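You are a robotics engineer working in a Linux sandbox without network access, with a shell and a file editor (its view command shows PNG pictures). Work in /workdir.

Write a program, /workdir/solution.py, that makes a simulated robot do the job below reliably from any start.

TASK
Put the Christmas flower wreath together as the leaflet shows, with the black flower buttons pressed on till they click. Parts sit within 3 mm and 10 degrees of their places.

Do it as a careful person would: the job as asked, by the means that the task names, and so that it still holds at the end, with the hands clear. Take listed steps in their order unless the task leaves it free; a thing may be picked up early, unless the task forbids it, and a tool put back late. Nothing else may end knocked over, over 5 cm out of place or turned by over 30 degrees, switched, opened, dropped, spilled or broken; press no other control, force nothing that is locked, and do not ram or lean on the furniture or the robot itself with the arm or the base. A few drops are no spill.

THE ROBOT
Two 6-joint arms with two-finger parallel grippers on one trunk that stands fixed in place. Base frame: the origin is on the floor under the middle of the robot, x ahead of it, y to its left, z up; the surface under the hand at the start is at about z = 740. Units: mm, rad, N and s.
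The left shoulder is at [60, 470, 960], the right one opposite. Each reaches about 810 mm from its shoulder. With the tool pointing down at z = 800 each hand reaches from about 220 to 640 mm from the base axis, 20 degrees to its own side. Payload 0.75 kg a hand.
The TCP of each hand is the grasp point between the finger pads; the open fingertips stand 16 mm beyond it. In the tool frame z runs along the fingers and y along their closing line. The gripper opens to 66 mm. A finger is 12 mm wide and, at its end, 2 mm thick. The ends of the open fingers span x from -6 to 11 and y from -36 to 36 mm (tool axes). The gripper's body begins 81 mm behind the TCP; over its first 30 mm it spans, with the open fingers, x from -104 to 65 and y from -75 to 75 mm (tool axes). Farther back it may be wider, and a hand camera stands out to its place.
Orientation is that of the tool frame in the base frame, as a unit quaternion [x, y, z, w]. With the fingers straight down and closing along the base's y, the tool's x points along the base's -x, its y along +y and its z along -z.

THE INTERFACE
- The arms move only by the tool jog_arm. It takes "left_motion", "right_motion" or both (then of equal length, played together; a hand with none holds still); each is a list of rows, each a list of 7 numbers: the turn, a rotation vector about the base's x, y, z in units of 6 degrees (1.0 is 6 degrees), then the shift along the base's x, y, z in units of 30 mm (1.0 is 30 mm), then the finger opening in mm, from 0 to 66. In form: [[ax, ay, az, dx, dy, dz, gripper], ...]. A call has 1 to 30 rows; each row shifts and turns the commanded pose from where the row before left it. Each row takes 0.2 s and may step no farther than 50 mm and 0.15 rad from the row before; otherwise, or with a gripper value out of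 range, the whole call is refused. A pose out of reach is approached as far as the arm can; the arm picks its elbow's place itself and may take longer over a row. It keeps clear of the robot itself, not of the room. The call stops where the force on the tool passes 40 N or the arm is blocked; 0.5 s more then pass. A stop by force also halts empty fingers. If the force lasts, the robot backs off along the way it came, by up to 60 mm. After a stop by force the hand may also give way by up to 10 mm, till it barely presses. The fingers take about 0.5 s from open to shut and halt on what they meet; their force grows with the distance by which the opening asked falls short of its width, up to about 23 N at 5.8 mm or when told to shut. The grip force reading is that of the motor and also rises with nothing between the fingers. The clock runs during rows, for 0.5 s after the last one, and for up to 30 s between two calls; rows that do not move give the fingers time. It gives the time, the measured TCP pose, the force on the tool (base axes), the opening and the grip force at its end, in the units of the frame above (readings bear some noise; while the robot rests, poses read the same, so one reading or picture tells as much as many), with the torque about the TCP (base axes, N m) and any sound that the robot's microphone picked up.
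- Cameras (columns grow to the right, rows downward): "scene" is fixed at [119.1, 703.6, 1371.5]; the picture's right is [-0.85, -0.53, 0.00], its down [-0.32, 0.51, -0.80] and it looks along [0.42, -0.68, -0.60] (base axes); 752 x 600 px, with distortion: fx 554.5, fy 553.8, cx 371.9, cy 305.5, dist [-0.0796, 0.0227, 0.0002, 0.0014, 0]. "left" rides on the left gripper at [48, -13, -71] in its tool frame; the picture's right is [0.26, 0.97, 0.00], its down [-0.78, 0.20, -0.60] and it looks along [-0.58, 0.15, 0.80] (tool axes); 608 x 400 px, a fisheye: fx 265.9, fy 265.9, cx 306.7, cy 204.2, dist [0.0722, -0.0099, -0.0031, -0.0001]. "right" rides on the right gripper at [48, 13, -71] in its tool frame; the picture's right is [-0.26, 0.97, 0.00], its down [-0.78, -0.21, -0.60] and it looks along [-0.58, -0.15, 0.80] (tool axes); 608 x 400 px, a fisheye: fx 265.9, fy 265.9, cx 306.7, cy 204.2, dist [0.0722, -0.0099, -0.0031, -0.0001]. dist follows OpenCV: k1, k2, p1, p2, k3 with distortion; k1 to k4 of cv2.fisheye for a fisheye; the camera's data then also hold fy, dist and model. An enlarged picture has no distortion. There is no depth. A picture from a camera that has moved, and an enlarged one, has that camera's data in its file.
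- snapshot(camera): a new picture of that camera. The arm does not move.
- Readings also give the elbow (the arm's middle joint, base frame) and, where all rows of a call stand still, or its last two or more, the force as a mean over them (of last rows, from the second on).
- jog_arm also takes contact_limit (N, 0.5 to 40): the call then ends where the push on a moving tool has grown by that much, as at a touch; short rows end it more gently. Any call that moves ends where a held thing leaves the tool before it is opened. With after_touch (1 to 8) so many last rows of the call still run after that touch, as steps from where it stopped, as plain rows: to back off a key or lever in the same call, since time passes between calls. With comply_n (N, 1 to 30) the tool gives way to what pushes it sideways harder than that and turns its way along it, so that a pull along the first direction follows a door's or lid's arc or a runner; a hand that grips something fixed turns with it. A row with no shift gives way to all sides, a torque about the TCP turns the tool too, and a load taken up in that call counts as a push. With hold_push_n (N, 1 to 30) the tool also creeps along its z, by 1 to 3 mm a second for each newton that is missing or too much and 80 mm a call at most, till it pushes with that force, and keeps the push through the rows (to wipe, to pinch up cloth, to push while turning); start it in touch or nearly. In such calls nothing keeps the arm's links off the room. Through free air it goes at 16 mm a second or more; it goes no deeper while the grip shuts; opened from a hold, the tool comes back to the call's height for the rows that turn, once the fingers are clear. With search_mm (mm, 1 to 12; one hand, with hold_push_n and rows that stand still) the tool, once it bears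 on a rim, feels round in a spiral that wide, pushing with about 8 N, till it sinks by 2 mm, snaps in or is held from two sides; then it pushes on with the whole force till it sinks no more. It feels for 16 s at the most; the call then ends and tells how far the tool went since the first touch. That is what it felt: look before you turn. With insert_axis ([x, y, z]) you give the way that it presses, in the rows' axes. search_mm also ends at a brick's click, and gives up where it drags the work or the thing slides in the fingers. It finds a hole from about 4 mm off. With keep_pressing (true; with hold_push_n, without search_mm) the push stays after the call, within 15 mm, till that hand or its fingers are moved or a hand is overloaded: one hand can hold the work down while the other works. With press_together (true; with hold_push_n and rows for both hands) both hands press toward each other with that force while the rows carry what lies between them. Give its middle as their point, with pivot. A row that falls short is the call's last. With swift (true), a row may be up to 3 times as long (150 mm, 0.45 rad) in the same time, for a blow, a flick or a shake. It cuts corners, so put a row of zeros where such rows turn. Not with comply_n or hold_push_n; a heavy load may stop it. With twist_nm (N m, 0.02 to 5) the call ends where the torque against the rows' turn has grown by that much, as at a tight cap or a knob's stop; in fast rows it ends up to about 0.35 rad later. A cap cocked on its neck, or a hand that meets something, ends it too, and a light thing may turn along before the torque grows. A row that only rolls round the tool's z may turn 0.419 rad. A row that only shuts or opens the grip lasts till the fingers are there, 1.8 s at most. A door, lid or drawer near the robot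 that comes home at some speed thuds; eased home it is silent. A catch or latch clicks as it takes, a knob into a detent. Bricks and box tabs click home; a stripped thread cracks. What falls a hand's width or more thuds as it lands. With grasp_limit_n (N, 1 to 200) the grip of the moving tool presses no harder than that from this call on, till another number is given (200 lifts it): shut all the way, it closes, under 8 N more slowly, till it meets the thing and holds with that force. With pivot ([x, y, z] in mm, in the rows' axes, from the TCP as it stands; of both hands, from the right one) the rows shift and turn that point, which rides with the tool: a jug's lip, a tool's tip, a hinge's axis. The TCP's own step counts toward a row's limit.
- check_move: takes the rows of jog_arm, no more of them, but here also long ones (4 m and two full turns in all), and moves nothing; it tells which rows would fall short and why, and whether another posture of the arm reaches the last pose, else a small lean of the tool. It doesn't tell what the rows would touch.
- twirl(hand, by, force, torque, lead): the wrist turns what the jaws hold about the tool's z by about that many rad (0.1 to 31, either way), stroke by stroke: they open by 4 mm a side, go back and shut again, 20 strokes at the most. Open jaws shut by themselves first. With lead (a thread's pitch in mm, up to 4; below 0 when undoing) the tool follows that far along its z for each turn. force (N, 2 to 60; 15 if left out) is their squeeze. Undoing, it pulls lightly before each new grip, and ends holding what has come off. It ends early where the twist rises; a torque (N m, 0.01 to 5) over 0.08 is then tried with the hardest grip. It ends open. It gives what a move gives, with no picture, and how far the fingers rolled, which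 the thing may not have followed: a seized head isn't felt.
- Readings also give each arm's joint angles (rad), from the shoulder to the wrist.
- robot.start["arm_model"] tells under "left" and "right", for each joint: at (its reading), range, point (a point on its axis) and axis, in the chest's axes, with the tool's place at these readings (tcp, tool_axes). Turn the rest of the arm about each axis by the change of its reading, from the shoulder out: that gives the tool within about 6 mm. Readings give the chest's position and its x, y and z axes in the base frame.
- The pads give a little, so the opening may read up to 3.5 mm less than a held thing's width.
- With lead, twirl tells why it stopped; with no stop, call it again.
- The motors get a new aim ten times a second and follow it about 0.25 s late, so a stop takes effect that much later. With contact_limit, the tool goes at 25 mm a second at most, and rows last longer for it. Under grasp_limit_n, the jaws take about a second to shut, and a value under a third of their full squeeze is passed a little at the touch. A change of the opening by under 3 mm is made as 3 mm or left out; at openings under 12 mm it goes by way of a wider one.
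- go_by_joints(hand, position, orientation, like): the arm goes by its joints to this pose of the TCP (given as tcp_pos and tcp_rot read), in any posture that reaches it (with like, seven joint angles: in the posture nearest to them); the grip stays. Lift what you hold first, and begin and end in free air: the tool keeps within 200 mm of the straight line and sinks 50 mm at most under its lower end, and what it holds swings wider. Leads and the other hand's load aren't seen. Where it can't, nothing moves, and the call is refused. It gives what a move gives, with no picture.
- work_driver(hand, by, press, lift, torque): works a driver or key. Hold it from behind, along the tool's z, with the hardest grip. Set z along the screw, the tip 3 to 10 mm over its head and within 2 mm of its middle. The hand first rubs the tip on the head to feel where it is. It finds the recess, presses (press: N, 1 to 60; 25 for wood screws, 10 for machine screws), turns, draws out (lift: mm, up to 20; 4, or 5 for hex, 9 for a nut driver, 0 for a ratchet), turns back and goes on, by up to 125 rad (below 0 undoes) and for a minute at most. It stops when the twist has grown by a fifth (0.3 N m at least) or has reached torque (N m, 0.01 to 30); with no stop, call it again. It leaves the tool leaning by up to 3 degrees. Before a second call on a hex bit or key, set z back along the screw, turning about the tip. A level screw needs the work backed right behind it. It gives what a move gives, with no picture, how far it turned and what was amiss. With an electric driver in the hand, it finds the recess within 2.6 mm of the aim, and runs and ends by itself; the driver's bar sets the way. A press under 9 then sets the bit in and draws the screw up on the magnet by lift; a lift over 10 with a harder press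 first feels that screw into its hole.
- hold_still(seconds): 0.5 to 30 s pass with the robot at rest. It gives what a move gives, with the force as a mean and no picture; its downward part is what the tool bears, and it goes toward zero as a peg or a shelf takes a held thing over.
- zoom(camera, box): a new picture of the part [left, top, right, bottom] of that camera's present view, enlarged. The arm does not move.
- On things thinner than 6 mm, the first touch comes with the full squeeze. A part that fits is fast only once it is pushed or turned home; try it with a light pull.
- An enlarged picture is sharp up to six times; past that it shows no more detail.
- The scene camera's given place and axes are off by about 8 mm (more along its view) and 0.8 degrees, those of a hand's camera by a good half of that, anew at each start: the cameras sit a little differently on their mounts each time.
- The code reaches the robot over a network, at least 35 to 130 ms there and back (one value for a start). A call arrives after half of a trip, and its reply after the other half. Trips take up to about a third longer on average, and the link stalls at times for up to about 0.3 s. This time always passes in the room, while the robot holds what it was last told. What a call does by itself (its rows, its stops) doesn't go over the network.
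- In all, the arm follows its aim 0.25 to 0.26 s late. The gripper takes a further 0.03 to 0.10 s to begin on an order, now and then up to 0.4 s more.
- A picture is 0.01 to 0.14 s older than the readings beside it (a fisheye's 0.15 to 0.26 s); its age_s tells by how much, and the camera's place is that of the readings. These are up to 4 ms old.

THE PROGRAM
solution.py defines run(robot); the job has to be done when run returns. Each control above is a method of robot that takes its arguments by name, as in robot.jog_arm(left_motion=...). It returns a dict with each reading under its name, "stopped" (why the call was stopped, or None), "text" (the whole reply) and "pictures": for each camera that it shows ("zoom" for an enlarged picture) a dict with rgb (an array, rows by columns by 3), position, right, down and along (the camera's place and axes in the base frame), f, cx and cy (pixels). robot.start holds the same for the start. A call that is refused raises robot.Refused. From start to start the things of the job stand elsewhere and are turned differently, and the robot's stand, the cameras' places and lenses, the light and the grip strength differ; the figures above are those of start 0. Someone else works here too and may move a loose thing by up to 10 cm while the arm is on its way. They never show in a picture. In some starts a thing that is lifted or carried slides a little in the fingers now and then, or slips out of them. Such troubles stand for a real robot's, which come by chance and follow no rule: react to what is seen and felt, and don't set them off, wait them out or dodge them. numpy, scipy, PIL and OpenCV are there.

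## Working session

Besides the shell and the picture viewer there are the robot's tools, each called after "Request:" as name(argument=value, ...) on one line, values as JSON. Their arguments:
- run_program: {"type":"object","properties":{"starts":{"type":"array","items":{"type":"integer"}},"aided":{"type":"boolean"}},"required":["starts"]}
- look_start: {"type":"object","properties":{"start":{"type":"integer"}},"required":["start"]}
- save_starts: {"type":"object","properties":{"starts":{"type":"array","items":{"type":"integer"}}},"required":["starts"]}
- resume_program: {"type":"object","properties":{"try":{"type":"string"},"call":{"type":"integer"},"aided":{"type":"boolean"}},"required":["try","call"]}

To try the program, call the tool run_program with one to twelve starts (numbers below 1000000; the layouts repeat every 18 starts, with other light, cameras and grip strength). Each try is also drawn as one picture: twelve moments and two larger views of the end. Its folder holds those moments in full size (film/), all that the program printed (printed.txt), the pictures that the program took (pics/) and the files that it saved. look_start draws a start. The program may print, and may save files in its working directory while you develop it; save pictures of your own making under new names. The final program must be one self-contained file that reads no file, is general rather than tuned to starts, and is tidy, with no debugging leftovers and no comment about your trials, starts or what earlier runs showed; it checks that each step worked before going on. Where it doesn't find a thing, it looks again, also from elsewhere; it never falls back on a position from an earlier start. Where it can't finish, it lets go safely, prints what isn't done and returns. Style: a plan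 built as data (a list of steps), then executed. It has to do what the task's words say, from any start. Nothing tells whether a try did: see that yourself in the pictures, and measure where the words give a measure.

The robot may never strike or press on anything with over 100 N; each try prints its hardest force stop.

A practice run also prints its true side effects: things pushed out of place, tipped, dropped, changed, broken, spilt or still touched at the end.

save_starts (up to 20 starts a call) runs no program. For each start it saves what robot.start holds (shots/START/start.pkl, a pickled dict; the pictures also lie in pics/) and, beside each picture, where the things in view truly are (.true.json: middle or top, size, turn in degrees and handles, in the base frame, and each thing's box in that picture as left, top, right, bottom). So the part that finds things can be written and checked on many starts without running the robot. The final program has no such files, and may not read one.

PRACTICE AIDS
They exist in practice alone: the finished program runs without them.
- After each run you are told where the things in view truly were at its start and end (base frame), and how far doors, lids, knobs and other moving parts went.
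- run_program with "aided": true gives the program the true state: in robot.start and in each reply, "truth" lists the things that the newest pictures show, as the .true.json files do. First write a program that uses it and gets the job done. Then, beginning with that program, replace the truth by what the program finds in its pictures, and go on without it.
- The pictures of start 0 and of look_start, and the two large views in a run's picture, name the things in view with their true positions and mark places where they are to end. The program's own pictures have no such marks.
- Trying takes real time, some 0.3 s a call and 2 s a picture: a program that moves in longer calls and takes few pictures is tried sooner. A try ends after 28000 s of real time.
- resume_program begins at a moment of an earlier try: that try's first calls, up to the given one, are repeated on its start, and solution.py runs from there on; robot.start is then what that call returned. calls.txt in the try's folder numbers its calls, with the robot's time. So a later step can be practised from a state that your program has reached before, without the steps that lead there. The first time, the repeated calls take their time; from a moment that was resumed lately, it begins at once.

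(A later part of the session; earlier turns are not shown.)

```bash
cd /workdir; wc -l solution.py; diff solution.py runs/051_start612/solution.py; python -c "import ast;ast.parse(open('solution.py').read())"; cat dev/chk.py | head -50
```

```text
2082 solution.py
1373,1374c1373
<             dropped = self.held and "left the tool" in str(arm.reply["stopped"])
<             raise Trouble(f"the {self.held.kind.name} has slipped out" if dropped else "the arm was stopped on its way")
---
>             raise Trouble("the arm was stopped on its way")
2024d2022
<                 print(f"Setback: {setback}.")
import numpy as np
# ring yaw ; leaves ; flowers (pink,orange,teal,yellow) ; collars ; candles   (true end values as reported)
D={612:(-38,[(352,-20,12),(488,-4,103),(504,-140,12),(368,-156,-77)],[(367,-158,-128),(505,-141,-40),(488,-5,-92),(350,-21,-146)],[(440,-176,-83),(524,-69,-53),(331,-92,-173),(417,16,-83)],[(331,-92),(439,-176),(416,16)],(421,-89)),
613:(-176,[(463,-35,55),(358,54,-37),(373,-139,144),(269,-50,-126)],[(358,53,-121),(267,-50,-177),(372,-138,130),(463,-34,77)],[(302,-116,169),(429,31,-11),(293,21,-161),(439,-106,139)],[(303,-116),(439,-106),(292,21)],(365,-32)),
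614:(-169,[(340,60,153),(454,-16,62),(264,-54,62),(379,-130,-28)],[(342,61,30),(262,-54,-169),(377,-129,135),(454,-14,83)],[(305,-115,117),(413,46,-3),(440,-89,87),(278,18,-153)],[(306,-116),(278,19),(440,-88)],(357,-24)),
617:(-173,[(375,-48,147),(352,145,147),(267,37,57),(460,60,-123)],[(353,145,27),(269,35,-30),(374,-47,133),(460,62,83)],[(304,-28,171),(440,-11,143),(423,125,-68),(287,108,82)],[(440,-11),(287,109),(423,125)],(362,59)),
618:(134,[(457,157,-86),(454,20,5),(317,23,-86),(320,159,-176)],[(455,157,-170),(320,158,-80),(316,21,-136),(456,21,25)],[(389,187,-32),(385,-7,149),(484,87,-121),(290,92,58)],[(290,91),(484,88),(385,-7)],(395,97)),
622:(-167,[(352,155,153),(468,82,63),(395,-34,-27),(279,38,63)],[(351,153,-114),(281,37,-24),(394,-33,141),(468,84,85)],[(292,112,26),(455,9,-153),(425,143,-3),(322,-22,117)],[(322,-22),(456,9),(291,112)],(371,71)),
623:(-171,[(462,68,59),(352,149,-30),(270,39,59),(380,-43,149)],[(351,148,-116),(272,39,-27),(379,-42,136),(462,69,81)],[(288,111,-36),(444,-4,142),(308,-24,173),(424,131,-66)],[(444,-4),(288,111),(308,-24)],(364,64)),
625:(86,[(240,-55,-134),(330,-159,136),(344,34,138),(434,-69,-134)],[(434,-70,-76),(344,35,86),(239,-55,177),(332,-160,-22)],[(410,1,-139),(401,-136,-48),(273,10,-169),(264,-126,161)],[(264,-126),(400,-136),(274,11)],(348,-63)),
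626:(98,[(363,124,-30),(390,-69,-32),(472,41,-122),(281,14,-122)],[(470,42,153),(362,122,-117),(281,15,45),(391,-69,-10)],[(454,-31,142),(317,-50,174),(434,105,-7),(299,86,-37)],[(318,-50),(454,-31),(299,86)],(387,29)),
627:(-125,[(314,144,-165),(337,9,104),(472,33,15),(448,168,-75)],[(314,142,-71),(336,7,-125),(473,32,-35),(448,166,-90)],[(297,71,70),(488,105,-111),(376,184,-20),(409,-7,160)],[(409,-7),(297,71),(376,184)],(384,94)),
628:(36,[(373,120,-5),(508,97,86),(350,-15,-94),(485,-39,176)],[(485,-36,90),(509,98,37),(374,119,-17),(351,-17,-74)],[(413,-55,80),(334,57,110),(525,24,-129),(445,136,81)],[(413,-55),(333,57),(524,25)],(435,32)),
629:(58,[(393,-38,18),(363,95,-70),(259,-69,-71),(229,65,-162)],[(393,-37,112),(361,95,-158),(231,65,4),(261,-70,-52)],[(289,108,41),(406,35,-46),(332,-82,163)],[(332,-81),(405,35),(289,108)],(320,7))}
w=lambda a,p:(a+p/2)%p-p/2
e=lambda a:np.exp(1j*np.radians(a))
for s,(yaw,L,F,C,K,mid) in D.items():
    bow=yaw-90; c=complex(*mid)-11.5*e(bow)
    c=np.mean([complex(*p[:2]) for p in L])
    def near(p,off):
        k=int(np.argmin([abs(complex(*p[:2])-c-97.5*e(bow+off+90*k)) for k in range(4)])); return k,abs(complex(*p[:2])-c-97.5*e(bow+off+90*k))
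    l=[(near(p,0)[1],abs(w(p[2]-bow-90*near(p,0)[0]-50,180))) for p in L]
    # a flower's reported middle is that of its box, 2 mm off its axis
    f=[(abs(complex(*p[:2])-1.6*e(p[2])-c-97.5*e(bow+90*k)),abs(w(p[2]-bow-90*k,72))) for k,p in enumerate(F)]
    co=[(near(p,45)[1],abs(w(p[2]-bow-45-90*near(p,45)[0],60))) for p in C]
    print(s,'bow %.0f'%w(np.degrees(np.angle(complex(*mid)-c))-bow,360),'leaf',np.max(l,0).round(1),'flower',np.max(f,0).round(1),'collar',np.max(co,0).round(1),'candle %.1f'%max(near(p,45)[1] for p in K))
```

Request:
run_program(starts=[726,727,728,729,730,731,732,733,734,735,736,737])

```text
start 726: the program ran to its end; ended at 1518 s after 1035 calls; force stops 0; side effects: none; picture: runs/052_start726/film.png
truly, at the start (base frame, mm): wreath ring middle [441.0, 91.0, 759.0], turned -88.0 degrees; wooden leaf pair middle [318.0, 514.0, 760.0], turned 179.0 degrees; pink wooden flower middle [487.0, 448.0, 760.0], turned 89.0 degrees; holly collar middle [363.0, -131.0, 761.0], turned 118.0 degrees; red battery candle middle [540.0, -105.0, 794.0], turned 88.0 degrees; wooden leaf pair middle [317.0, 450.0, 760.0], turned 179.0 degrees; orange wooden flower middle [411.0, 514.0, 760.0], turned 114.0 degrees; holly collar middle [359.0, -231.0, 761.0], turned 118.0 degrees; red battery candle middle [537.0, -161.0, 794.0], turned 88.0 degrees; wooden leaf pair middle [316.0, 386.0, 760.0], turned 179.0 degrees; teal wooden flower middle [408.0, 385.0, 760.0], turned 139.0 degrees; holly collar middle [453.0, -135.0, 761.0], turned 118.0 degrees; red battery candle middle [535.0, -217.0, 794.0], turned 88.0 degrees; wooden leaf pair middle [315.0, 322.0, 760.0], turned 179.0 degrees; yellow wooden flower middle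 [483.0, 319.0, 760.0], turned 164.0 degrees; holly collar middle [449.0, -235.0, 761.0], turned 118.0 degrees
truly, at the end (base frame, mm): wreath ring middle [408.0, 92.0, 759.0], turned -118.0 degrees; wooden leaf pair middle [332.0, 133.0, 758.0], turned 23.0 degrees; pink wooden flower middle [332.0, 132.0, 766.0], turned -65.0 degrees; holly collar middle [324.0, 59.0, 759.0], turned 72.0 degrees; red battery candle middle [325.0, 59.0, 801.0], turned 119.0 degrees; wooden leaf pair middle [462.0, 173.0, 758.0], turned 112.0 degrees; orange wooden flower middle [370.0, 2.0, 766.0], turned 170.0 degrees; holly collar middle [510.0, 116.0, 759.0], turned -104.0 degrees; red battery candle middle [446.0, -5.0, 801.0], turned 103.0 degrees; wooden leaf pair middle [503.0, 42.0, 758.0], turned 22.0 degrees; teal wooden flower middle [504.0, 41.0, 766.0], turned -30.0 degrees; holly collar middle [389.0, 181.0, 759.0], turned -73.0 degrees; red battery candle middle [389.0, 180.0, 801.0], turned 44.0 degrees; wooden leaf pair middle [372.0, 2.0, 758.0], turned -68.0 degrees; yellow wooden flower middle [461.0, 174.0, 766.0], turned 134.0 degrees; holly collar middle [446.0, -5.0, 759.0], turned 167.0 degrees
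Setback: the hand does not get down far enough.
Setback: the hand does not get down far enough.
Setback: the hand does not get down far enough.
The wreath is complete.

start 727: the program ran to its end; ended at 1662 s after 1155 calls; force stops 0; side effects: none; picture: runs/052_start727/film.png
truly, at the start (base frame, mm): wreath ring middle [479.0, 57.0, 759.0], turned 16.0 degrees; wooden leaf pair middle [412.0, 479.0, 760.0], turned 178.0 degrees; pink wooden flower middle [580.0, 411.0, 760.0], turned 88.0 degrees; holly collar middle [391.0, -186.0, 761.0], turned 120.0 degrees; red battery candle middle [566.0, -151.0, 794.0], turned 90.0 degrees; wooden leaf pair middle [410.0, 415.0, 760.0], turned 178.0 degrees; orange wooden flower middle [505.0, 477.0, 760.0], turned 113.0 degrees; holly collar middle [392.0, -286.0, 761.0], turned 120.0 degrees; red battery candle middle [566.0, -207.0, 794.0], turned 90.0 degrees; wooden leaf pair middle [407.0, 351.0, 760.0], turned 178.0 degrees; teal wooden flower middle [500.0, 349.0, 760.0], turned 138.0 degrees; holly collar middle [481.0, -185.0, 761.0], turned 120.0 degrees; red battery candle middle [566.0, -263.0, 794.0], turned 90.0 degrees; wooden leaf pair middle [405.0, 287.0, 760.0], turned 178.0 degrees; yellow wooden flower middle [573.0, 282.0, 760.0], turned 163.0 degrees; holly collar middle [482.0, -285.0, 761.0], turned 120.0 degrees
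truly, at the end (base frame, mm): wreath ring middle [422.0, 28.0, 759.0], turned -171.0 degrees; wooden leaf pair middle [548.0, 204.0, 744.0], turned -51.0 degrees; pink wooden flower middle [410.0, 114.0, 766.0], turned 27.0 degrees; holly collar middle [480.0, 95.0, 759.0], turned -126.0 degrees; red battery candle middle [345.0, 75.0, 801.0], turned 124.0 degrees; wooden leaf pair middle [438.0, -78.0, 758.0], turned -31.0 degrees; orange wooden flower middle [325.0, 2.0, 766.0], turned -170.0 degrees; holly collar middle [366.0, -61.0, 759.0], turned 114.0 degrees; red battery candle middle [501.0, -40.0, 801.0], turned 100.0 degrees; wooden leaf pair middle [409.0, 113.0, 758.0], turned 149.0 degrees; teal wooden flower middle [437.0, -77.0, 766.0], turned 135.0 degrees; holly collar middle [345.0, 74.0, 759.0], turned -36.0 degrees; red battery candle middle [481.0, 96.0, 801.0], turned 10.0 degrees; wooden leaf pair middle [327.0, 3.0, 758.0], turned 59.0 degrees; yellow wooden flower middle [519.0, 34.0, 765.0], turned 82.0 degrees; holly collar middle [502.0, -40.0, 759.0], turned -36.0 degrees
Setback: the flower is not in the hand.
The wreath is complete.

start 728: the program ran to its end; ended at 1352 s after 932 calls; force stops 0; side effects: none; picture: runs/052_start728/film.png
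truly, at the start (base frame, mm): wreath ring middle [497.0, 39.0, 759.0], turned -77.0 degrees; wooden leaf pair middle [402.0, 467.0, 760.0], turned 176.0 degrees; pink wooden flower middle [567.0, 392.0, 760.0], turned 86.0 degrees; holly collar middle [378.0, -203.0, 761.0], turned 122.0 degrees; red battery candle middle [552.0, -161.0, 794.0], turned 92.0 degrees; wooden leaf pair middle [397.0, 403.0, 760.0], turned 176.0 degrees; orange wooden flower middle [495.0, 461.0, 760.0], turned 111.0 degrees; holly collar middle [382.0, -302.0, 761.0], turned 122.0 degrees; red battery candle middle [554.0, -217.0, 794.0], turned 92.0 degrees; wooden leaf pair middle [392.0, 339.0, 760.0], turned 176.0 degrees; teal wooden flower middle [485.0, 333.0, 760.0], turned 136.0 degrees; holly collar middle [468.0, -199.0, 761.0], turned 122.0 degrees; red battery candle middle [556.0, -273.0, 794.0], turned 92.0 degrees; wooden leaf pair middle [388.0, 276.0, 760.0], turned 176.0 degrees; yellow wooden flower middle [556.0, 263.0, 760.0], turned 161.0 degrees; holly collar middle [472.0, -299.0, 761.0], turned 122.0 degrees
truly, at the end (base frame, mm): wreath ring middle [418.0, 24.0, 759.0], turned 12.0 degrees; wooden leaf pair middle [321.0, 15.0, 758.0], turned -119.0 degrees; pink wooden flower middle [436.0, -59.0, 766.0], turned 65.0 degrees; holly collar middle [335.0, 88.0, 759.0], turned -33.0 degrees; red battery candle middle [362.0, -46.0, 801.0], turned 87.0 degrees; wooden leaf pair middle [511.0, 54.0, 758.0], turned 61.0 degrees; orange wooden flower middle [512.0, 54.0, 766.0], turned 11.0 degrees; holly collar middle [470.0, 116.0, 759.0], turned 56.0 degrees; red battery candle middle [335.0, 88.0, 801.0], turned 135.0 degrees; wooden leaf pair middle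 [435.0, -60.0, 758.0], turned -29.0 degrees; teal wooden flower middle [398.0, 128.0, 766.0], turned -43.0 degrees; holly collar middle [362.0, -46.0, 759.0], turned 177.0 degrees; red battery candle middle [497.0, -19.0, 801.0], turned 89.0 degrees; wooden leaf pair middle [397.0, 129.0, 758.0], turned -29.0 degrees; yellow wooden flower middle [320.0, 14.0, 766.0], turned -97.0 degrees; holly collar middle [497.0, -19.0, 759.0], turned -153.0 degrees
The wreath is complete.

start 729: the program ran to its end; ended at 1668 s after 1122 calls; force stops 0; side effects: none; picture: runs/052_start729/film.png
truly, at the start (base frame, mm): wreath ring middle [528.0, -56.0, 759.0], turned -83.0 degrees; wooden leaf pair middle [367.0, 381.0, 760.0], turned -173.0 degrees; pink wooden flower middle [543.0, 339.0, 760.0], turned 97.0 degrees; holly collar middle [386.0, -290.0, 761.0], turned 117.0 degrees; red battery candle middle [562.0, -263.0, 794.0], turned 87.0 degrees; wooden leaf pair middle [374.0, 318.0, 760.0], turned -173.0 degrees; orange wooden flower middle [460.0, 393.0, 760.0], turned 122.0 degrees; holly collar middle [381.0, -389.0, 761.0], turned 117.0 degrees; red battery candle middle [559.0, -319.0, 794.0], turned 87.0 degrees; wooden leaf pair middle [382.0, 254.0, 760.0], turned -173.0 degrees; teal wooden flower middle [474.0, 266.0, 760.0], turned 147.0 degrees; holly collar middle [475.0, -294.0, 761.0], turned 117.0 degrees; red battery candle middle [557.0, -375.0, 794.0], turned 87.0 degrees; wooden leaf pair middle [389.0, 191.0, 760.0], turned -173.0 degrees; yellow wooden flower middle [556.0, 210.0, 760.0], turned 172.0 degrees; holly collar middle [471.0, -393.0, 761.0], turned 117.0 degrees
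truly, at the end (base frame, mm): wreath ring middle [437.0, -68.0, 759.0], turned 68.0 degrees; wooden leaf pair middle [390.0, -153.0, 758.0], turned 118.0 degrees; pink wooden flower middle [518.0, -101.0, 766.0], turned -21.0 degrees; holly collar middle [517.0, -26.0, 759.0], turned 23.0 degrees; red battery candle middle [338.0, -101.0, 801.0], turned 157.0 degrees; wooden leaf pair middle [337.0, -27.0, 758.0], turned -152.0 degrees; orange wooden flower middle [464.0, 28.0, 766.0], turned 66.0 degrees; holly collar middle [390.0, 25.0, 759.0], turned -7.0 degrees; red battery candle middle [465.0, -153.0, 801.0], turned 87.0 degrees; wooden leaf pair middle [517.0, -100.0, 758.0], turned 28.0 degrees; teal wooden flower middle [336.0, -26.0, 766.0], turned 157.0 degrees; holly collar middle [464.0, -153.0, 759.0], turned 173.0 degrees; red battery candle middle [390.0, 26.0, 801.0], turned 89.0 degrees; wooden leaf pair middle [464.0, 26.0, 758.0], turned -62.0 degrees; yellow wooden flower middle [391.0, -154.0, 766.0], turned -40.0 degrees; holly collar middle [338.0, -101.0, 759.0], turned 142.0 degrees
Setback: the hand does not get down far enough.
The wreath is complete.

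start 730: the program ran to its end; ended at 1708 s after 1086 calls; force stops 0; side effects: none; picture: runs/052_start730/film.png
truly, at the start (base frame, mm): wreath ring middle [512.0, 94.0, 759.0], turned -12.0 degrees; wooden leaf pair middle [350.0, 526.0, 760.0], turned -180.0 degrees; pink wooden flower middle [520.0, 464.0, 760.0], turned 90.0 degrees; holly collar middle [329.0, -144.0, 761.0], turned 118.0 degrees; red battery candle middle [506.0, -118.0, 794.0], turned 88.0 degrees; wooden leaf pair middle [350.0, 462.0, 760.0], turned -180.0 degrees; orange wooden flower middle [443.0, 527.0, 760.0], turned 115.0 degrees; holly collar middle [325.0, -244.0, 761.0], turned 118.0 degrees; red battery candle middle [503.0, -174.0, 794.0], turned 88.0 degrees; wooden leaf pair middle [350.0, 398.0, 760.0], turned -180.0 degrees; teal wooden flower middle [443.0, 399.0, 760.0], turned 140.0 degrees; holly collar middle [419.0, -148.0, 761.0], turned 118.0 degrees; red battery candle middle [501.0, -230.0, 794.0], turned 88.0 degrees; wooden leaf pair middle [350.0, 334.0, 760.0], turned -180.0 degrees; yellow wooden flower middle [518.0, 334.0, 760.0], turned 165.0 degrees; holly collar middle [415.0, -248.0, 761.0], turned 118.0 degrees
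truly, at the end (base frame, mm): wreath ring middle [371.0, 65.0, 759.0], turned -167.0 degrees; wooden leaf pair middle [352.0, 149.0, 758.0], turned 153.0 degrees; pink wooden flower middle [352.0, 147.0, 766.0], turned -114.0 degrees; holly collar middle [292.0, 107.0, 759.0], turned 27.0 degrees; red battery candle middle [322.0, -28.0, 801.0], turned 130.0 degrees; wooden leaf pair middle [468.0, 75.0, 758.0], turned 63.0 degrees; orange wooden flower middle [280.0, 33.0, 766.0], turned -26.0 degrees; holly collar middle [455.0, 2.0, 759.0], turned -154.0 degrees; red battery candle middle [455.0, 2.0, 801.0], turned 100.0 degrees; wooden leaf pair middle [394.0, -40.0, 758.0], turned -28.0 degrees; teal wooden flower middle [393.0, -40.0, 766.0], turned 139.0 degrees; holly collar middle [426.0, 136.0, 759.0], turned -63.0 degrees; red battery candle middle [291.0, 106.0, 801.0], turned 105.0 degrees; wooden leaf pair middle [279.0, 33.0, 758.0], turned 61.0 degrees; yellow wooden flower middle [468.0, 77.0, 766.0], turned 85.0 degrees; holly collar middle [321.0, -27.0, 759.0], turned 116.0 degrees
The wreath is complete.

start 731: the program ran to its end; ended at 1267 s after 894 calls; force stops 0; side effects: none; picture: runs/052_start731/film.png
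truly, at the start (base frame, mm): wreath ring middle [438.0, 83.0, 759.0], turned -92.0 degrees; wooden leaf pair middle [324.0, 537.0, 760.0], turned -175.0 degrees; pink wooden flower middle [498.0, 489.0, 760.0], turned 95.0 degrees; holly collar middle [359.0, -138.0, 761.0], turned 119.0 degrees; red battery candle middle [534.0, -106.0, 794.0], turned 89.0 degrees; wooden leaf pair middle [329.0, 473.0, 760.0], turned -175.0 degrees; orange wooden flower middle [416.0, 546.0, 760.0], turned 120.0 degrees; holly collar middle [358.0, -238.0, 761.0], turned 119.0 degrees; red battery candle middle [534.0, -162.0, 794.0], turned 89.0 degrees; wooden leaf pair middle [334.0, 409.0, 760.0], turned -175.0 degrees; teal wooden flower middle [427.0, 418.0, 760.0], turned 145.0 degrees; holly collar middle [449.0, -139.0, 761.0], turned 119.0 degrees; red battery candle middle [533.0, -218.0, 794.0], turned 89.0 degrees; wooden leaf pair middle [340.0, 345.0, 760.0], turned -175.0 degrees; yellow wooden flower middle [508.0, 360.0, 760.0], turned 170.0 degrees; holly collar middle [448.0, -239.0, 761.0], turned 119.0 degrees
truly, at the end (base frame, mm): wreath ring middle [379.0, 140.0, 759.0], turned 148.0 degrees; wooden leaf pair middle [455.0, 79.0, 758.0], turned 18.0 degrees; pink wooden flower middle [423.0, 212.0, 766.0], turned -157.0 degrees; holly collar middle [394.0, 37.0, 759.0], turned 163.0 degrees; red battery candle middle [394.0, 36.0, 801.0], turned 116.0 degrees; wooden leaf pair middle [425.0, 213.0, 758.0], turned -71.0 degrees; orange wooden flower middle [291.0, 181.0, 766.0], turned -66.0 degrees; holly collar middle [467.0, 152.0, 759.0], turned -107.0 degrees; red battery candle middle [351.0, 225.0, 801.0], turned 10.0 degrees; wooden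 leaf pair middle [321.0, 48.0, 758.0], turned -72.0 degrees; teal wooden flower middle [321.0, 47.0, 766.0], turned -122.0 degrees; holly collar middle [351.0, 225.0, 759.0], turned -16.0 degrees; red battery candle middle [278.0, 109.0, 801.0], turned 10.0 degrees; wooden leaf pair middle [291.0, 182.0, 758.0], turned -161.0 degrees; yellow wooden flower middle [454.0, 79.0, 766.0], turned -172.0 degrees; holly collar middle [278.0, 109.0, 759.0], turned 74.0 degrees
The wreath is complete.

start 732: the program ran to its end; ended at 1535 s after 1010 calls; force stops 0; side effects: none; picture: runs/052_start732/film.png
truly, at the start (base frame, mm): wreath ring middle [540.0, -39.0, 759.0], turned 84.0 degrees; wooden leaf pair middle [432.0, 373.0, 760.0], turned 175.0 degrees; pink wooden flower middle [595.0, 295.0, 760.0], turned 85.0 degrees; holly collar middle [373.0, -304.0, 761.0], turned 127.0 degrees; red battery candle middle [543.0, -250.0, 794.0], turned 97.0 degrees; wooden leaf pair middle [426.0, 309.0, 760.0], turned 175.0 degrees; orange wooden flower middle [525.0, 365.0, 760.0], turned 110.0 degrees; holly collar middle [384.0, -403.0, 761.0], turned 127.0 degrees; red battery candle middle [549.0, -306.0, 794.0], turned 97.0 degrees; wooden leaf pair middle [420.0, 245.0, 760.0], turned 175.0 degrees; teal wooden flower middle [512.0, 238.0, 760.0], turned 135.0 degrees; holly collar middle [462.0, -294.0, 761.0], turned 127.0 degrees; red battery candle middle [556.0, -361.0, 794.0], turned 97.0 degrees; wooden leaf pair middle [414.0, 182.0, 760.0], turned 175.0 degrees; yellow wooden flower middle [581.0, 166.0, 760.0], turned 160.0 degrees; holly collar middle [474.0, -393.0, 761.0], turned 127.0 degrees
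truly, at the end (base frame, mm): wreath ring middle [443.0, -95.0, 759.0], turned -47.0 degrees; wooden leaf pair middle [522.0, -21.0, 758.0], turned -87.0 degrees; pink wooden flower middle [378.0, -153.0, 766.0], turned 152.0 degrees; holly collar middle [454.0, 10.0, 759.0], turned 28.0 degrees; red battery candle middle [447.0, -184.0, 801.0], turned 52.0 degrees; wooden leaf pair middle [517.0, -158.0, 758.0], turned 3.0 degrees; orange wooden flower middle [518.0, -160.0, 766.0], turned -45.0 degrees; holly collar middle [548.0, -91.0, 759.0], turned -62.0 degrees; red battery candle middle [354.0, -84.0, 801.0], turned 66.0 degrees; wooden leaf pair middle [385.0, -17.0, 758.0], turned -178.0 degrees; teal wooden flower middle [521.0, -23.0, 766.0], turned -100.0 degrees; holly collar middle [447.0, -184.0, 759.0], turned 148.0 degrees; red battery candle middle [548.0, -91.0, 801.0], turned 96.0 degrees; wooden leaf pair middle [380.0, -154.0, 758.0], turned 93.0 degrees; yellow wooden flower middle [383.0, -17.0, 766.0], turned -154.0 degrees; holly collar middle [354.0, -84.0, 759.0], turned 58.0 degrees
The wreath is complete.

start 733: the program ran to its end; ended at 1426 s after 952 calls; force stops 0; side effects: none; picture: runs/052_start733/film.png
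truly, at the start (base frame, mm): wreath ring middle [426.0, -63.0, 759.0], turned -93.0 degrees; wooden leaf pair middle [314.0, 375.0, 760.0], turned 174.0 degrees; pink wooden flower middle [477.0, 295.0, 760.0], turned 84.0 degrees; holly collar middle [306.0, -292.0, 761.0], turned 119.0 degrees; red battery candle middle [482.0, -260.0, 794.0], turned 89.0 degrees; wooden leaf pair middle [308.0, 311.0, 760.0], turned 174.0 degrees; orange wooden flower middle [407.0, 367.0, 760.0], turned 109.0 degrees; holly collar middle [305.0, -392.0, 761.0], turned 119.0 degrees; red battery candle middle [481.0, -316.0, 794.0], turned 89.0 degrees; wooden leaf pair middle [301.0, 247.0, 760.0], turned 174.0 degrees; teal wooden flower middle [393.0, 239.0, 760.0], turned 134.0 degrees; holly collar middle [396.0, -293.0, 761.0], turned 119.0 degrees; red battery candle middle [481.0, -372.0, 794.0], turned 89.0 degrees; wooden leaf pair middle [295.0, 184.0, 760.0], turned 174.0 degrees; yellow wooden flower middle [462.0, 167.0, 760.0], turned 159.0 degrees; holly collar middle [395.0, -393.0, 761.0], turned 119.0 degrees
truly, at the end (base frame, mm): wreath ring middle [364.0, -53.0, 759.0], turned -174.0 degrees; wooden leaf pair middle [355.0, 32.0, 758.0], turned -34.0 degrees; pink wooden flower middle [354.0, 30.0, 766.0], turned -119.0 degrees; holly collar middle [427.0, 11.0, 759.0], turned -129.0 degrees; red battery candle middle [305.0, -140.0, 801.0], turned 126.0 degrees; wooden leaf pair middle [461.0, -54.0, 758.0], turned 57.0 degrees; orange wooden flower middle [267.0, -74.0, 766.0], turned -174.0 degrees; holly collar middle [441.0, -125.0, 759.0], turned -99.0 degrees; red battery candle middle [441.0, -125.0, 801.0], turned 81.0 degrees; wooden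 leaf pair middle [376.0, -160.0, 758.0], turned 146.0 degrees; teal wooden flower middle [374.0, -159.0, 766.0], turned 132.0 degrees; holly collar middle [290.0, -3.0, 759.0], turned 141.0 degrees; red battery candle middle [290.0, -3.0, 801.0], turned 51.0 degrees; wooden leaf pair middle [269.0, -74.0, 758.0], turned -123.0 degrees; yellow wooden flower middle [462.0, -52.0, 766.0], turned 78.0 degrees; holly collar middle [304.0, -140.0, 759.0], turned 171.0 degrees
The wreath is complete.

start 734: the program ran to its end; ended at 1400 s after 929 calls; force stops 0; side effects: none; picture: runs/052_start734/film.png
truly, at the start (base frame, mm): wreath ring middle [513.0, 59.0, 759.0], turned 178.0 degrees; wooden leaf pair middle [341.0, 486.0, 760.0], turned -179.0 degrees; pink wooden flower middle [512.0, 427.0, 760.0], turned 91.0 degrees; holly collar middle [313.0, -178.0, 761.0], turned 117.0 degrees; red battery candle middle [489.0, -152.0, 794.0], turned 87.0 degrees; wooden leaf pair middle [342.0, 422.0, 760.0], turned -179.0 degrees; orange wooden flower middle [434.0, 489.0, 760.0], turned 116.0 degrees; holly collar middle [308.0, -278.0, 761.0], turned 117.0 degrees; red battery candle middle [487.0, -208.0, 794.0], turned 87.0 degrees; wooden leaf pair middle [344.0, 358.0, 760.0], turned -179.0 degrees; teal wooden flower middle [436.0, 361.0, 760.0], turned 141.0 degrees; holly collar middle [403.0, -182.0, 761.0], turned 117.0 degrees; red battery candle middle [484.0, -264.0, 794.0], turned 87.0 degrees; wooden leaf pair middle [345.0, 294.0, 760.0], turned -179.0 degrees; yellow wooden flower middle [513.0, 298.0, 760.0], turned 166.0 degrees; holly collar middle [398.0, -282.0, 761.0], turned 117.0 degrees
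truly, at the end (base frame, mm): wreath ring middle [383.0, 27.0, 759.0], turned 96.0 degrees; wooden leaf pair middle [362.0, 122.0, 758.0], turned -32.0 degrees; pink wooden flower middle [467.0, 37.0, 766.0], turned 149.0 degrees; holly collar middle [311.0, -50.0, 759.0], turned 170.0 degrees; red battery candle middle [311.0, -50.0, 801.0], turned 126.0 degrees; wooden leaf pair middle [382.0, -71.0, 758.0], turned -34.0 degrees; holly collar middle [448.0, -36.0, 759.0], turned 140.0 degrees; red battery candle middle [447.0, -36.0, 801.0], turned 82.0 degrees; wooden leaf pair middle [468.0, 36.0, 758.0], turned -124.0 degrees; teal wooden flower middle [274.0, 15.0, 766.0], turned -173.0 degrees; holly collar middle [433.0, 101.0, 759.0], turned -9.0 degrees; wooden leaf pair middle [276.0, 16.0, 758.0], turned -124.0 degrees; yellow wooden flower middle [383.0, -71.0, 766.0], turned -11.0 degrees; holly collar middle [297.0, 87.0, 759.0], turned -39.0 degrees; red battery candle middle [434.0, 101.0, 801.0], turned -6.0 degrees; flower button middle [382.0, -71.0, 777.0], turned 47.0 degrees
The wreath is complete.

start 735: the program ran to its end; ended at 1596 s after 1085 calls; force stops 0; side effects: none; picture: runs/052_start735/film.png
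truly, at the start (base frame, mm): wreath ring middle [438.0, 117.0, 759.0], turned -177.0 degrees; wooden leaf pair middle [358.0, 517.0, 760.0], turned -178.0 degrees; pink wooden flower middle [530.0, 461.0, 760.0], turned 92.0 degrees; holly collar middle [359.0, -123.0, 761.0], turned 109.0 degrees; red battery candle middle [537.0, -122.0, 794.0], turned 79.0 degrees; wooden leaf pair middle [360.0, 453.0, 760.0], turned -178.0 degrees; orange wooden flower middle [451.0, 522.0, 760.0], turned 117.0 degrees; holly collar middle [340.0, -221.0, 761.0], turned 109.0 degrees; red battery candle middle [526.0, -177.0, 794.0], turned 79.0 degrees; wooden leaf pair middle [363.0, 389.0, 760.0], turned -178.0 degrees; teal wooden flower middle [455.0, 394.0, 760.0], turned 142.0 degrees; holly collar middle [447.0, -139.0, 761.0], turned 109.0 degrees; red battery candle middle [516.0, -232.0, 794.0], turned 79.0 degrees; wooden leaf pair middle [365.0, 325.0, 760.0], turned -178.0 degrees; yellow wooden flower middle [533.0, 332.0, 760.0], turned 167.0 degrees; holly collar middle [428.0, -238.0, 761.0], turned 109.0 degrees
truly, at the end (base frame, mm): wreath ring middle [400.0, 104.0, 759.0], turned 141.0 degrees; wooden leaf pair middle [454.0, 171.0, 758.0], turned 101.0 degrees; pink wooden flower middle [452.0, 170.0, 766.0], turned -165.0 degrees; holly collar middle [383.0, 192.0, 759.0], turned -24.0 degrees; red battery candle middle [297.0, 85.0, 801.0], turned 117.0 degrees; wooden leaf pair middle [317.0, 156.0, 758.0], turned 9.0 degrees; orange wooden flower middle [316.0, 157.0, 766.0], turned 141.0 degrees; holly collar middle [404.0, -1.0, 759.0], turned 156.0 degrees; red battery candle middle [490.0, 106.0, 801.0], turned -78.0 degrees; wooden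 leaf pair middle [332.0, 20.0, 758.0], turned -79.0 degrees; teal wooden flower middle [333.0, 22.0, 766.0], turned 87.0 degrees; holly collar middle [490.0, 106.0, 759.0], turned -114.0 degrees; red battery candle middle [383.0, 192.0, 801.0], turned -76.0 degrees; wooden leaf pair middle [468.0, 34.0, 758.0], turned -169.0 degrees; yellow wooden flower middle [467.0, 35.0, 766.0], turned 176.0 degrees; holly collar middle [297.0, 85.0, 759.0], turned 65.0 degrees
The wreath is complete.

start 736: the program ran to its end; ended at 1311 s after 903 calls; force stops 0; side effects: none; picture: runs/052_start736/film.png
truly, at the start (base frame, mm): wreath ring middle [459.0, 76.0, 759.0], turned 84.0 degrees; wooden leaf pair middle [400.0, 476.0, 760.0], turned -180.0 degrees; pink wooden flower middle [570.0, 414.0, 760.0], turned 90.0 degrees; holly collar middle [371.0, -191.0, 761.0], turned 121.0 degrees; red battery candle middle [545.0, -154.0, 794.0], turned 91.0 degrees; wooden leaf pair middle [400.0, 412.0, 760.0], turned -180.0 degrees; orange wooden flower middle [493.0, 477.0, 760.0], turned 115.0 degrees; holly collar middle [373.0, -291.0, 761.0], turned 121.0 degrees; red battery candle middle [546.0, -210.0, 794.0], turned 91.0 degrees; wooden leaf pair middle [400.0, 348.0, 760.0], turned -180.0 degrees; teal wooden flower middle [493.0, 349.0, 760.0], turned 140.0 degrees; holly collar middle [461.0, -190.0, 761.0], turned 121.0 degrees; red battery candle middle [547.0, -266.0, 794.0], turned 91.0 degrees; wooden leaf pair middle [400.0, 284.0, 760.0], turned -180.0 degrees; yellow wooden flower middle [568.0, 284.0, 760.0], turned 165.0 degrees; holly collar middle [463.0, -290.0, 761.0], turned 121.0 degrees
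truly, at the end (base frame, mm): wreath ring middle [431.0, 28.0, 759.0], turned 38.0 degrees; wooden leaf pair middle [365.0, 114.0, 758.0], turned -2.0 degrees; pink wooden flower middle [483.0, -38.0, 766.0], turned 92.0 degrees; holly collar middle [328.0, 50.0, 759.0], turned -8.0 degrees; red battery candle middle [411.0, -59.0, 801.0], turned 112.0 degrees; wooden leaf pair middle [501.0, 96.0, 758.0], turned 88.0 degrees; orange wooden flower middle [502.0, 97.0, 766.0], turned 38.0 degrees; holly collar middle [437.0, 133.0, 759.0], turned 23.0 degrees; red battery candle middle [328.0, 49.0, 801.0], turned 125.0 degrees; wooden leaf pair middle [347.0, -22.0, 758.0], turned -92.0 degrees; teal wooden flower middle [367.0, 113.0, 766.0], turned -16.0 degrees; holly collar middle [412.0, -59.0, 759.0], turned -157.0 degrees; red battery candle middle [520.0, 24.0, 801.0], turned 158.0 degrees; wooden leaf pair middle [483.0, -40.0, 758.0], turned 178.0 degrees; yellow wooden flower middle [347.0, -24.0, 766.0], turned -70.0 degrees; holly collar middle [520.0, 24.0, 759.0], turned -127.0 degrees
The wreath is complete.

start 737: the program ran to its end; ended at 1137 s after 812 calls; force stops 0; side effects: none; picture: runs/052_start737/film.png
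truly, at the start (base frame, mm): wreath ring middle [392.0, 81.0, 759.0], turned -169.0 degrees; wooden leaf pair middle [300.0, 476.0, 760.0], turned -180.0 degrees; pink wooden flower middle [470.0, 414.0, 760.0], turned 90.0 degrees; holly collar middle [303.0, -192.0, 761.0], turned 127.0 degrees; red battery candle middle [473.0, -137.0, 794.0], turned 97.0 degrees; wooden leaf pair middle [300.0, 412.0, 760.0], turned -180.0 degrees; orange wooden flower middle [393.0, 478.0, 760.0], turned 115.0 degrees; holly collar middle [316.0, -291.0, 761.0], turned 127.0 degrees; red battery candle middle [480.0, -192.0, 794.0], turned 97.0 degrees; wooden leaf pair middle [300.0, 348.0, 760.0], turned -180.0 degrees; teal wooden flower middle [393.0, 349.0, 760.0], turned 140.0 degrees; holly collar middle [393.0, -181.0, 761.0], turned 127.0 degrees; red battery candle middle [487.0, -248.0, 794.0], turned 97.0 degrees; wooden leaf pair middle [300.0, 284.0, 760.0], turned -180.0 degrees; yellow wooden flower middle [468.0, 285.0, 760.0], turned 165.0 degrees; holly collar middle [405.0, -280.0, 761.0], turned 127.0 degrees
truly, at the end (base frame, mm): wreath ring middle [322.0, 27.0, 759.0], turned 153.0 degrees; wooden leaf pair middle [360.0, 103.0, 758.0], turned 116.0 degrees; pink wooden flower middle [359.0, 103.0, 766.0], turned -152.0 degrees; holly collar middle [409.0, 48.0, 759.0], turned -161.0 degrees; red battery candle middle [348.0, -75.0, 801.0], turned 98.0 degrees; wooden leaf pair middle [231.0, 60.0, 758.0], turned 23.0 degrees; orange wooden flower middle [231.0, 59.0, 766.0], turned -63.0 degrees; holly collar middle [287.0, 109.0, 759.0], turned 48.0 degrees; red battery candle middle [225.0, -14.0, 801.0], turned -157.0 degrees; wooden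 leaf pair middle [403.0, -27.0, 758.0], turned 24.0 degrees; teal wooden flower middle [273.0, -69.0, 766.0], turned 99.0 degrees; holly collar middle [226.0, -14.0, 759.0], turned -164.0 degrees; red battery candle middle [409.0, 48.0, 801.0], turned 66.0 degrees; wooden leaf pair middle [274.0, -70.0, 758.0], turned -67.0 degrees; yellow wooden flower middle [405.0, -25.0, 766.0], turned 46.0 degrees; holly collar middle [348.0, -75.0, 759.0], turned -71.0 degrees
The wreath is complete.
```

```bash
cd /workdir; ls runs/052_start727 runs/052_start727/film; ls runs/052_start727/pics | wc -l; cat runs/052_start727/printed.txt; head -5 runs/052_start727/calls.txt; wc -l src/*; cat dev/build.sh
```

```text
runs/052_start727:
calls.txt
film
film.png
pics
printed.txt
solution.py

runs/052_start727/film:
00_0s.png
01_50s.png
02_97s.png
03_156s.png
04_244s.png
05_378s.png
06_612s.png
07_755s.png
08_934s.png
09_1152s.png
10_1418s.png
11_1662s.png
684
Setback: the flower is not in the hand.
The wreath is complete.
1 4.2 s jog_arm
2 4.9 s go_by_joints
3 6.1 s jog_arm
4 6.2 s snapshot
5 7.8 s jog_arm
   97 src/10_head.py
  266 src/20_shapes.py
  144 src/30_vision.py
  366 src/40_find.py
  318 src/50_arm.py
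  108 src/60_slide.py
  817 src/70_job.py
 2116 total
#!/bin/bash
# build.sh [experiment]  -> solution.py with dev tail ; build.sh final -> clean
cd /workdir
if [ "$1" = final ]; then cat src/*.py | grep -v '#DEV' > solution.py; else cat src/*.py ${1:+dev/$1.py} dev/tail.py > solution.py; fi
python3 -m py_compile solution.py && wc -l solution.py
```

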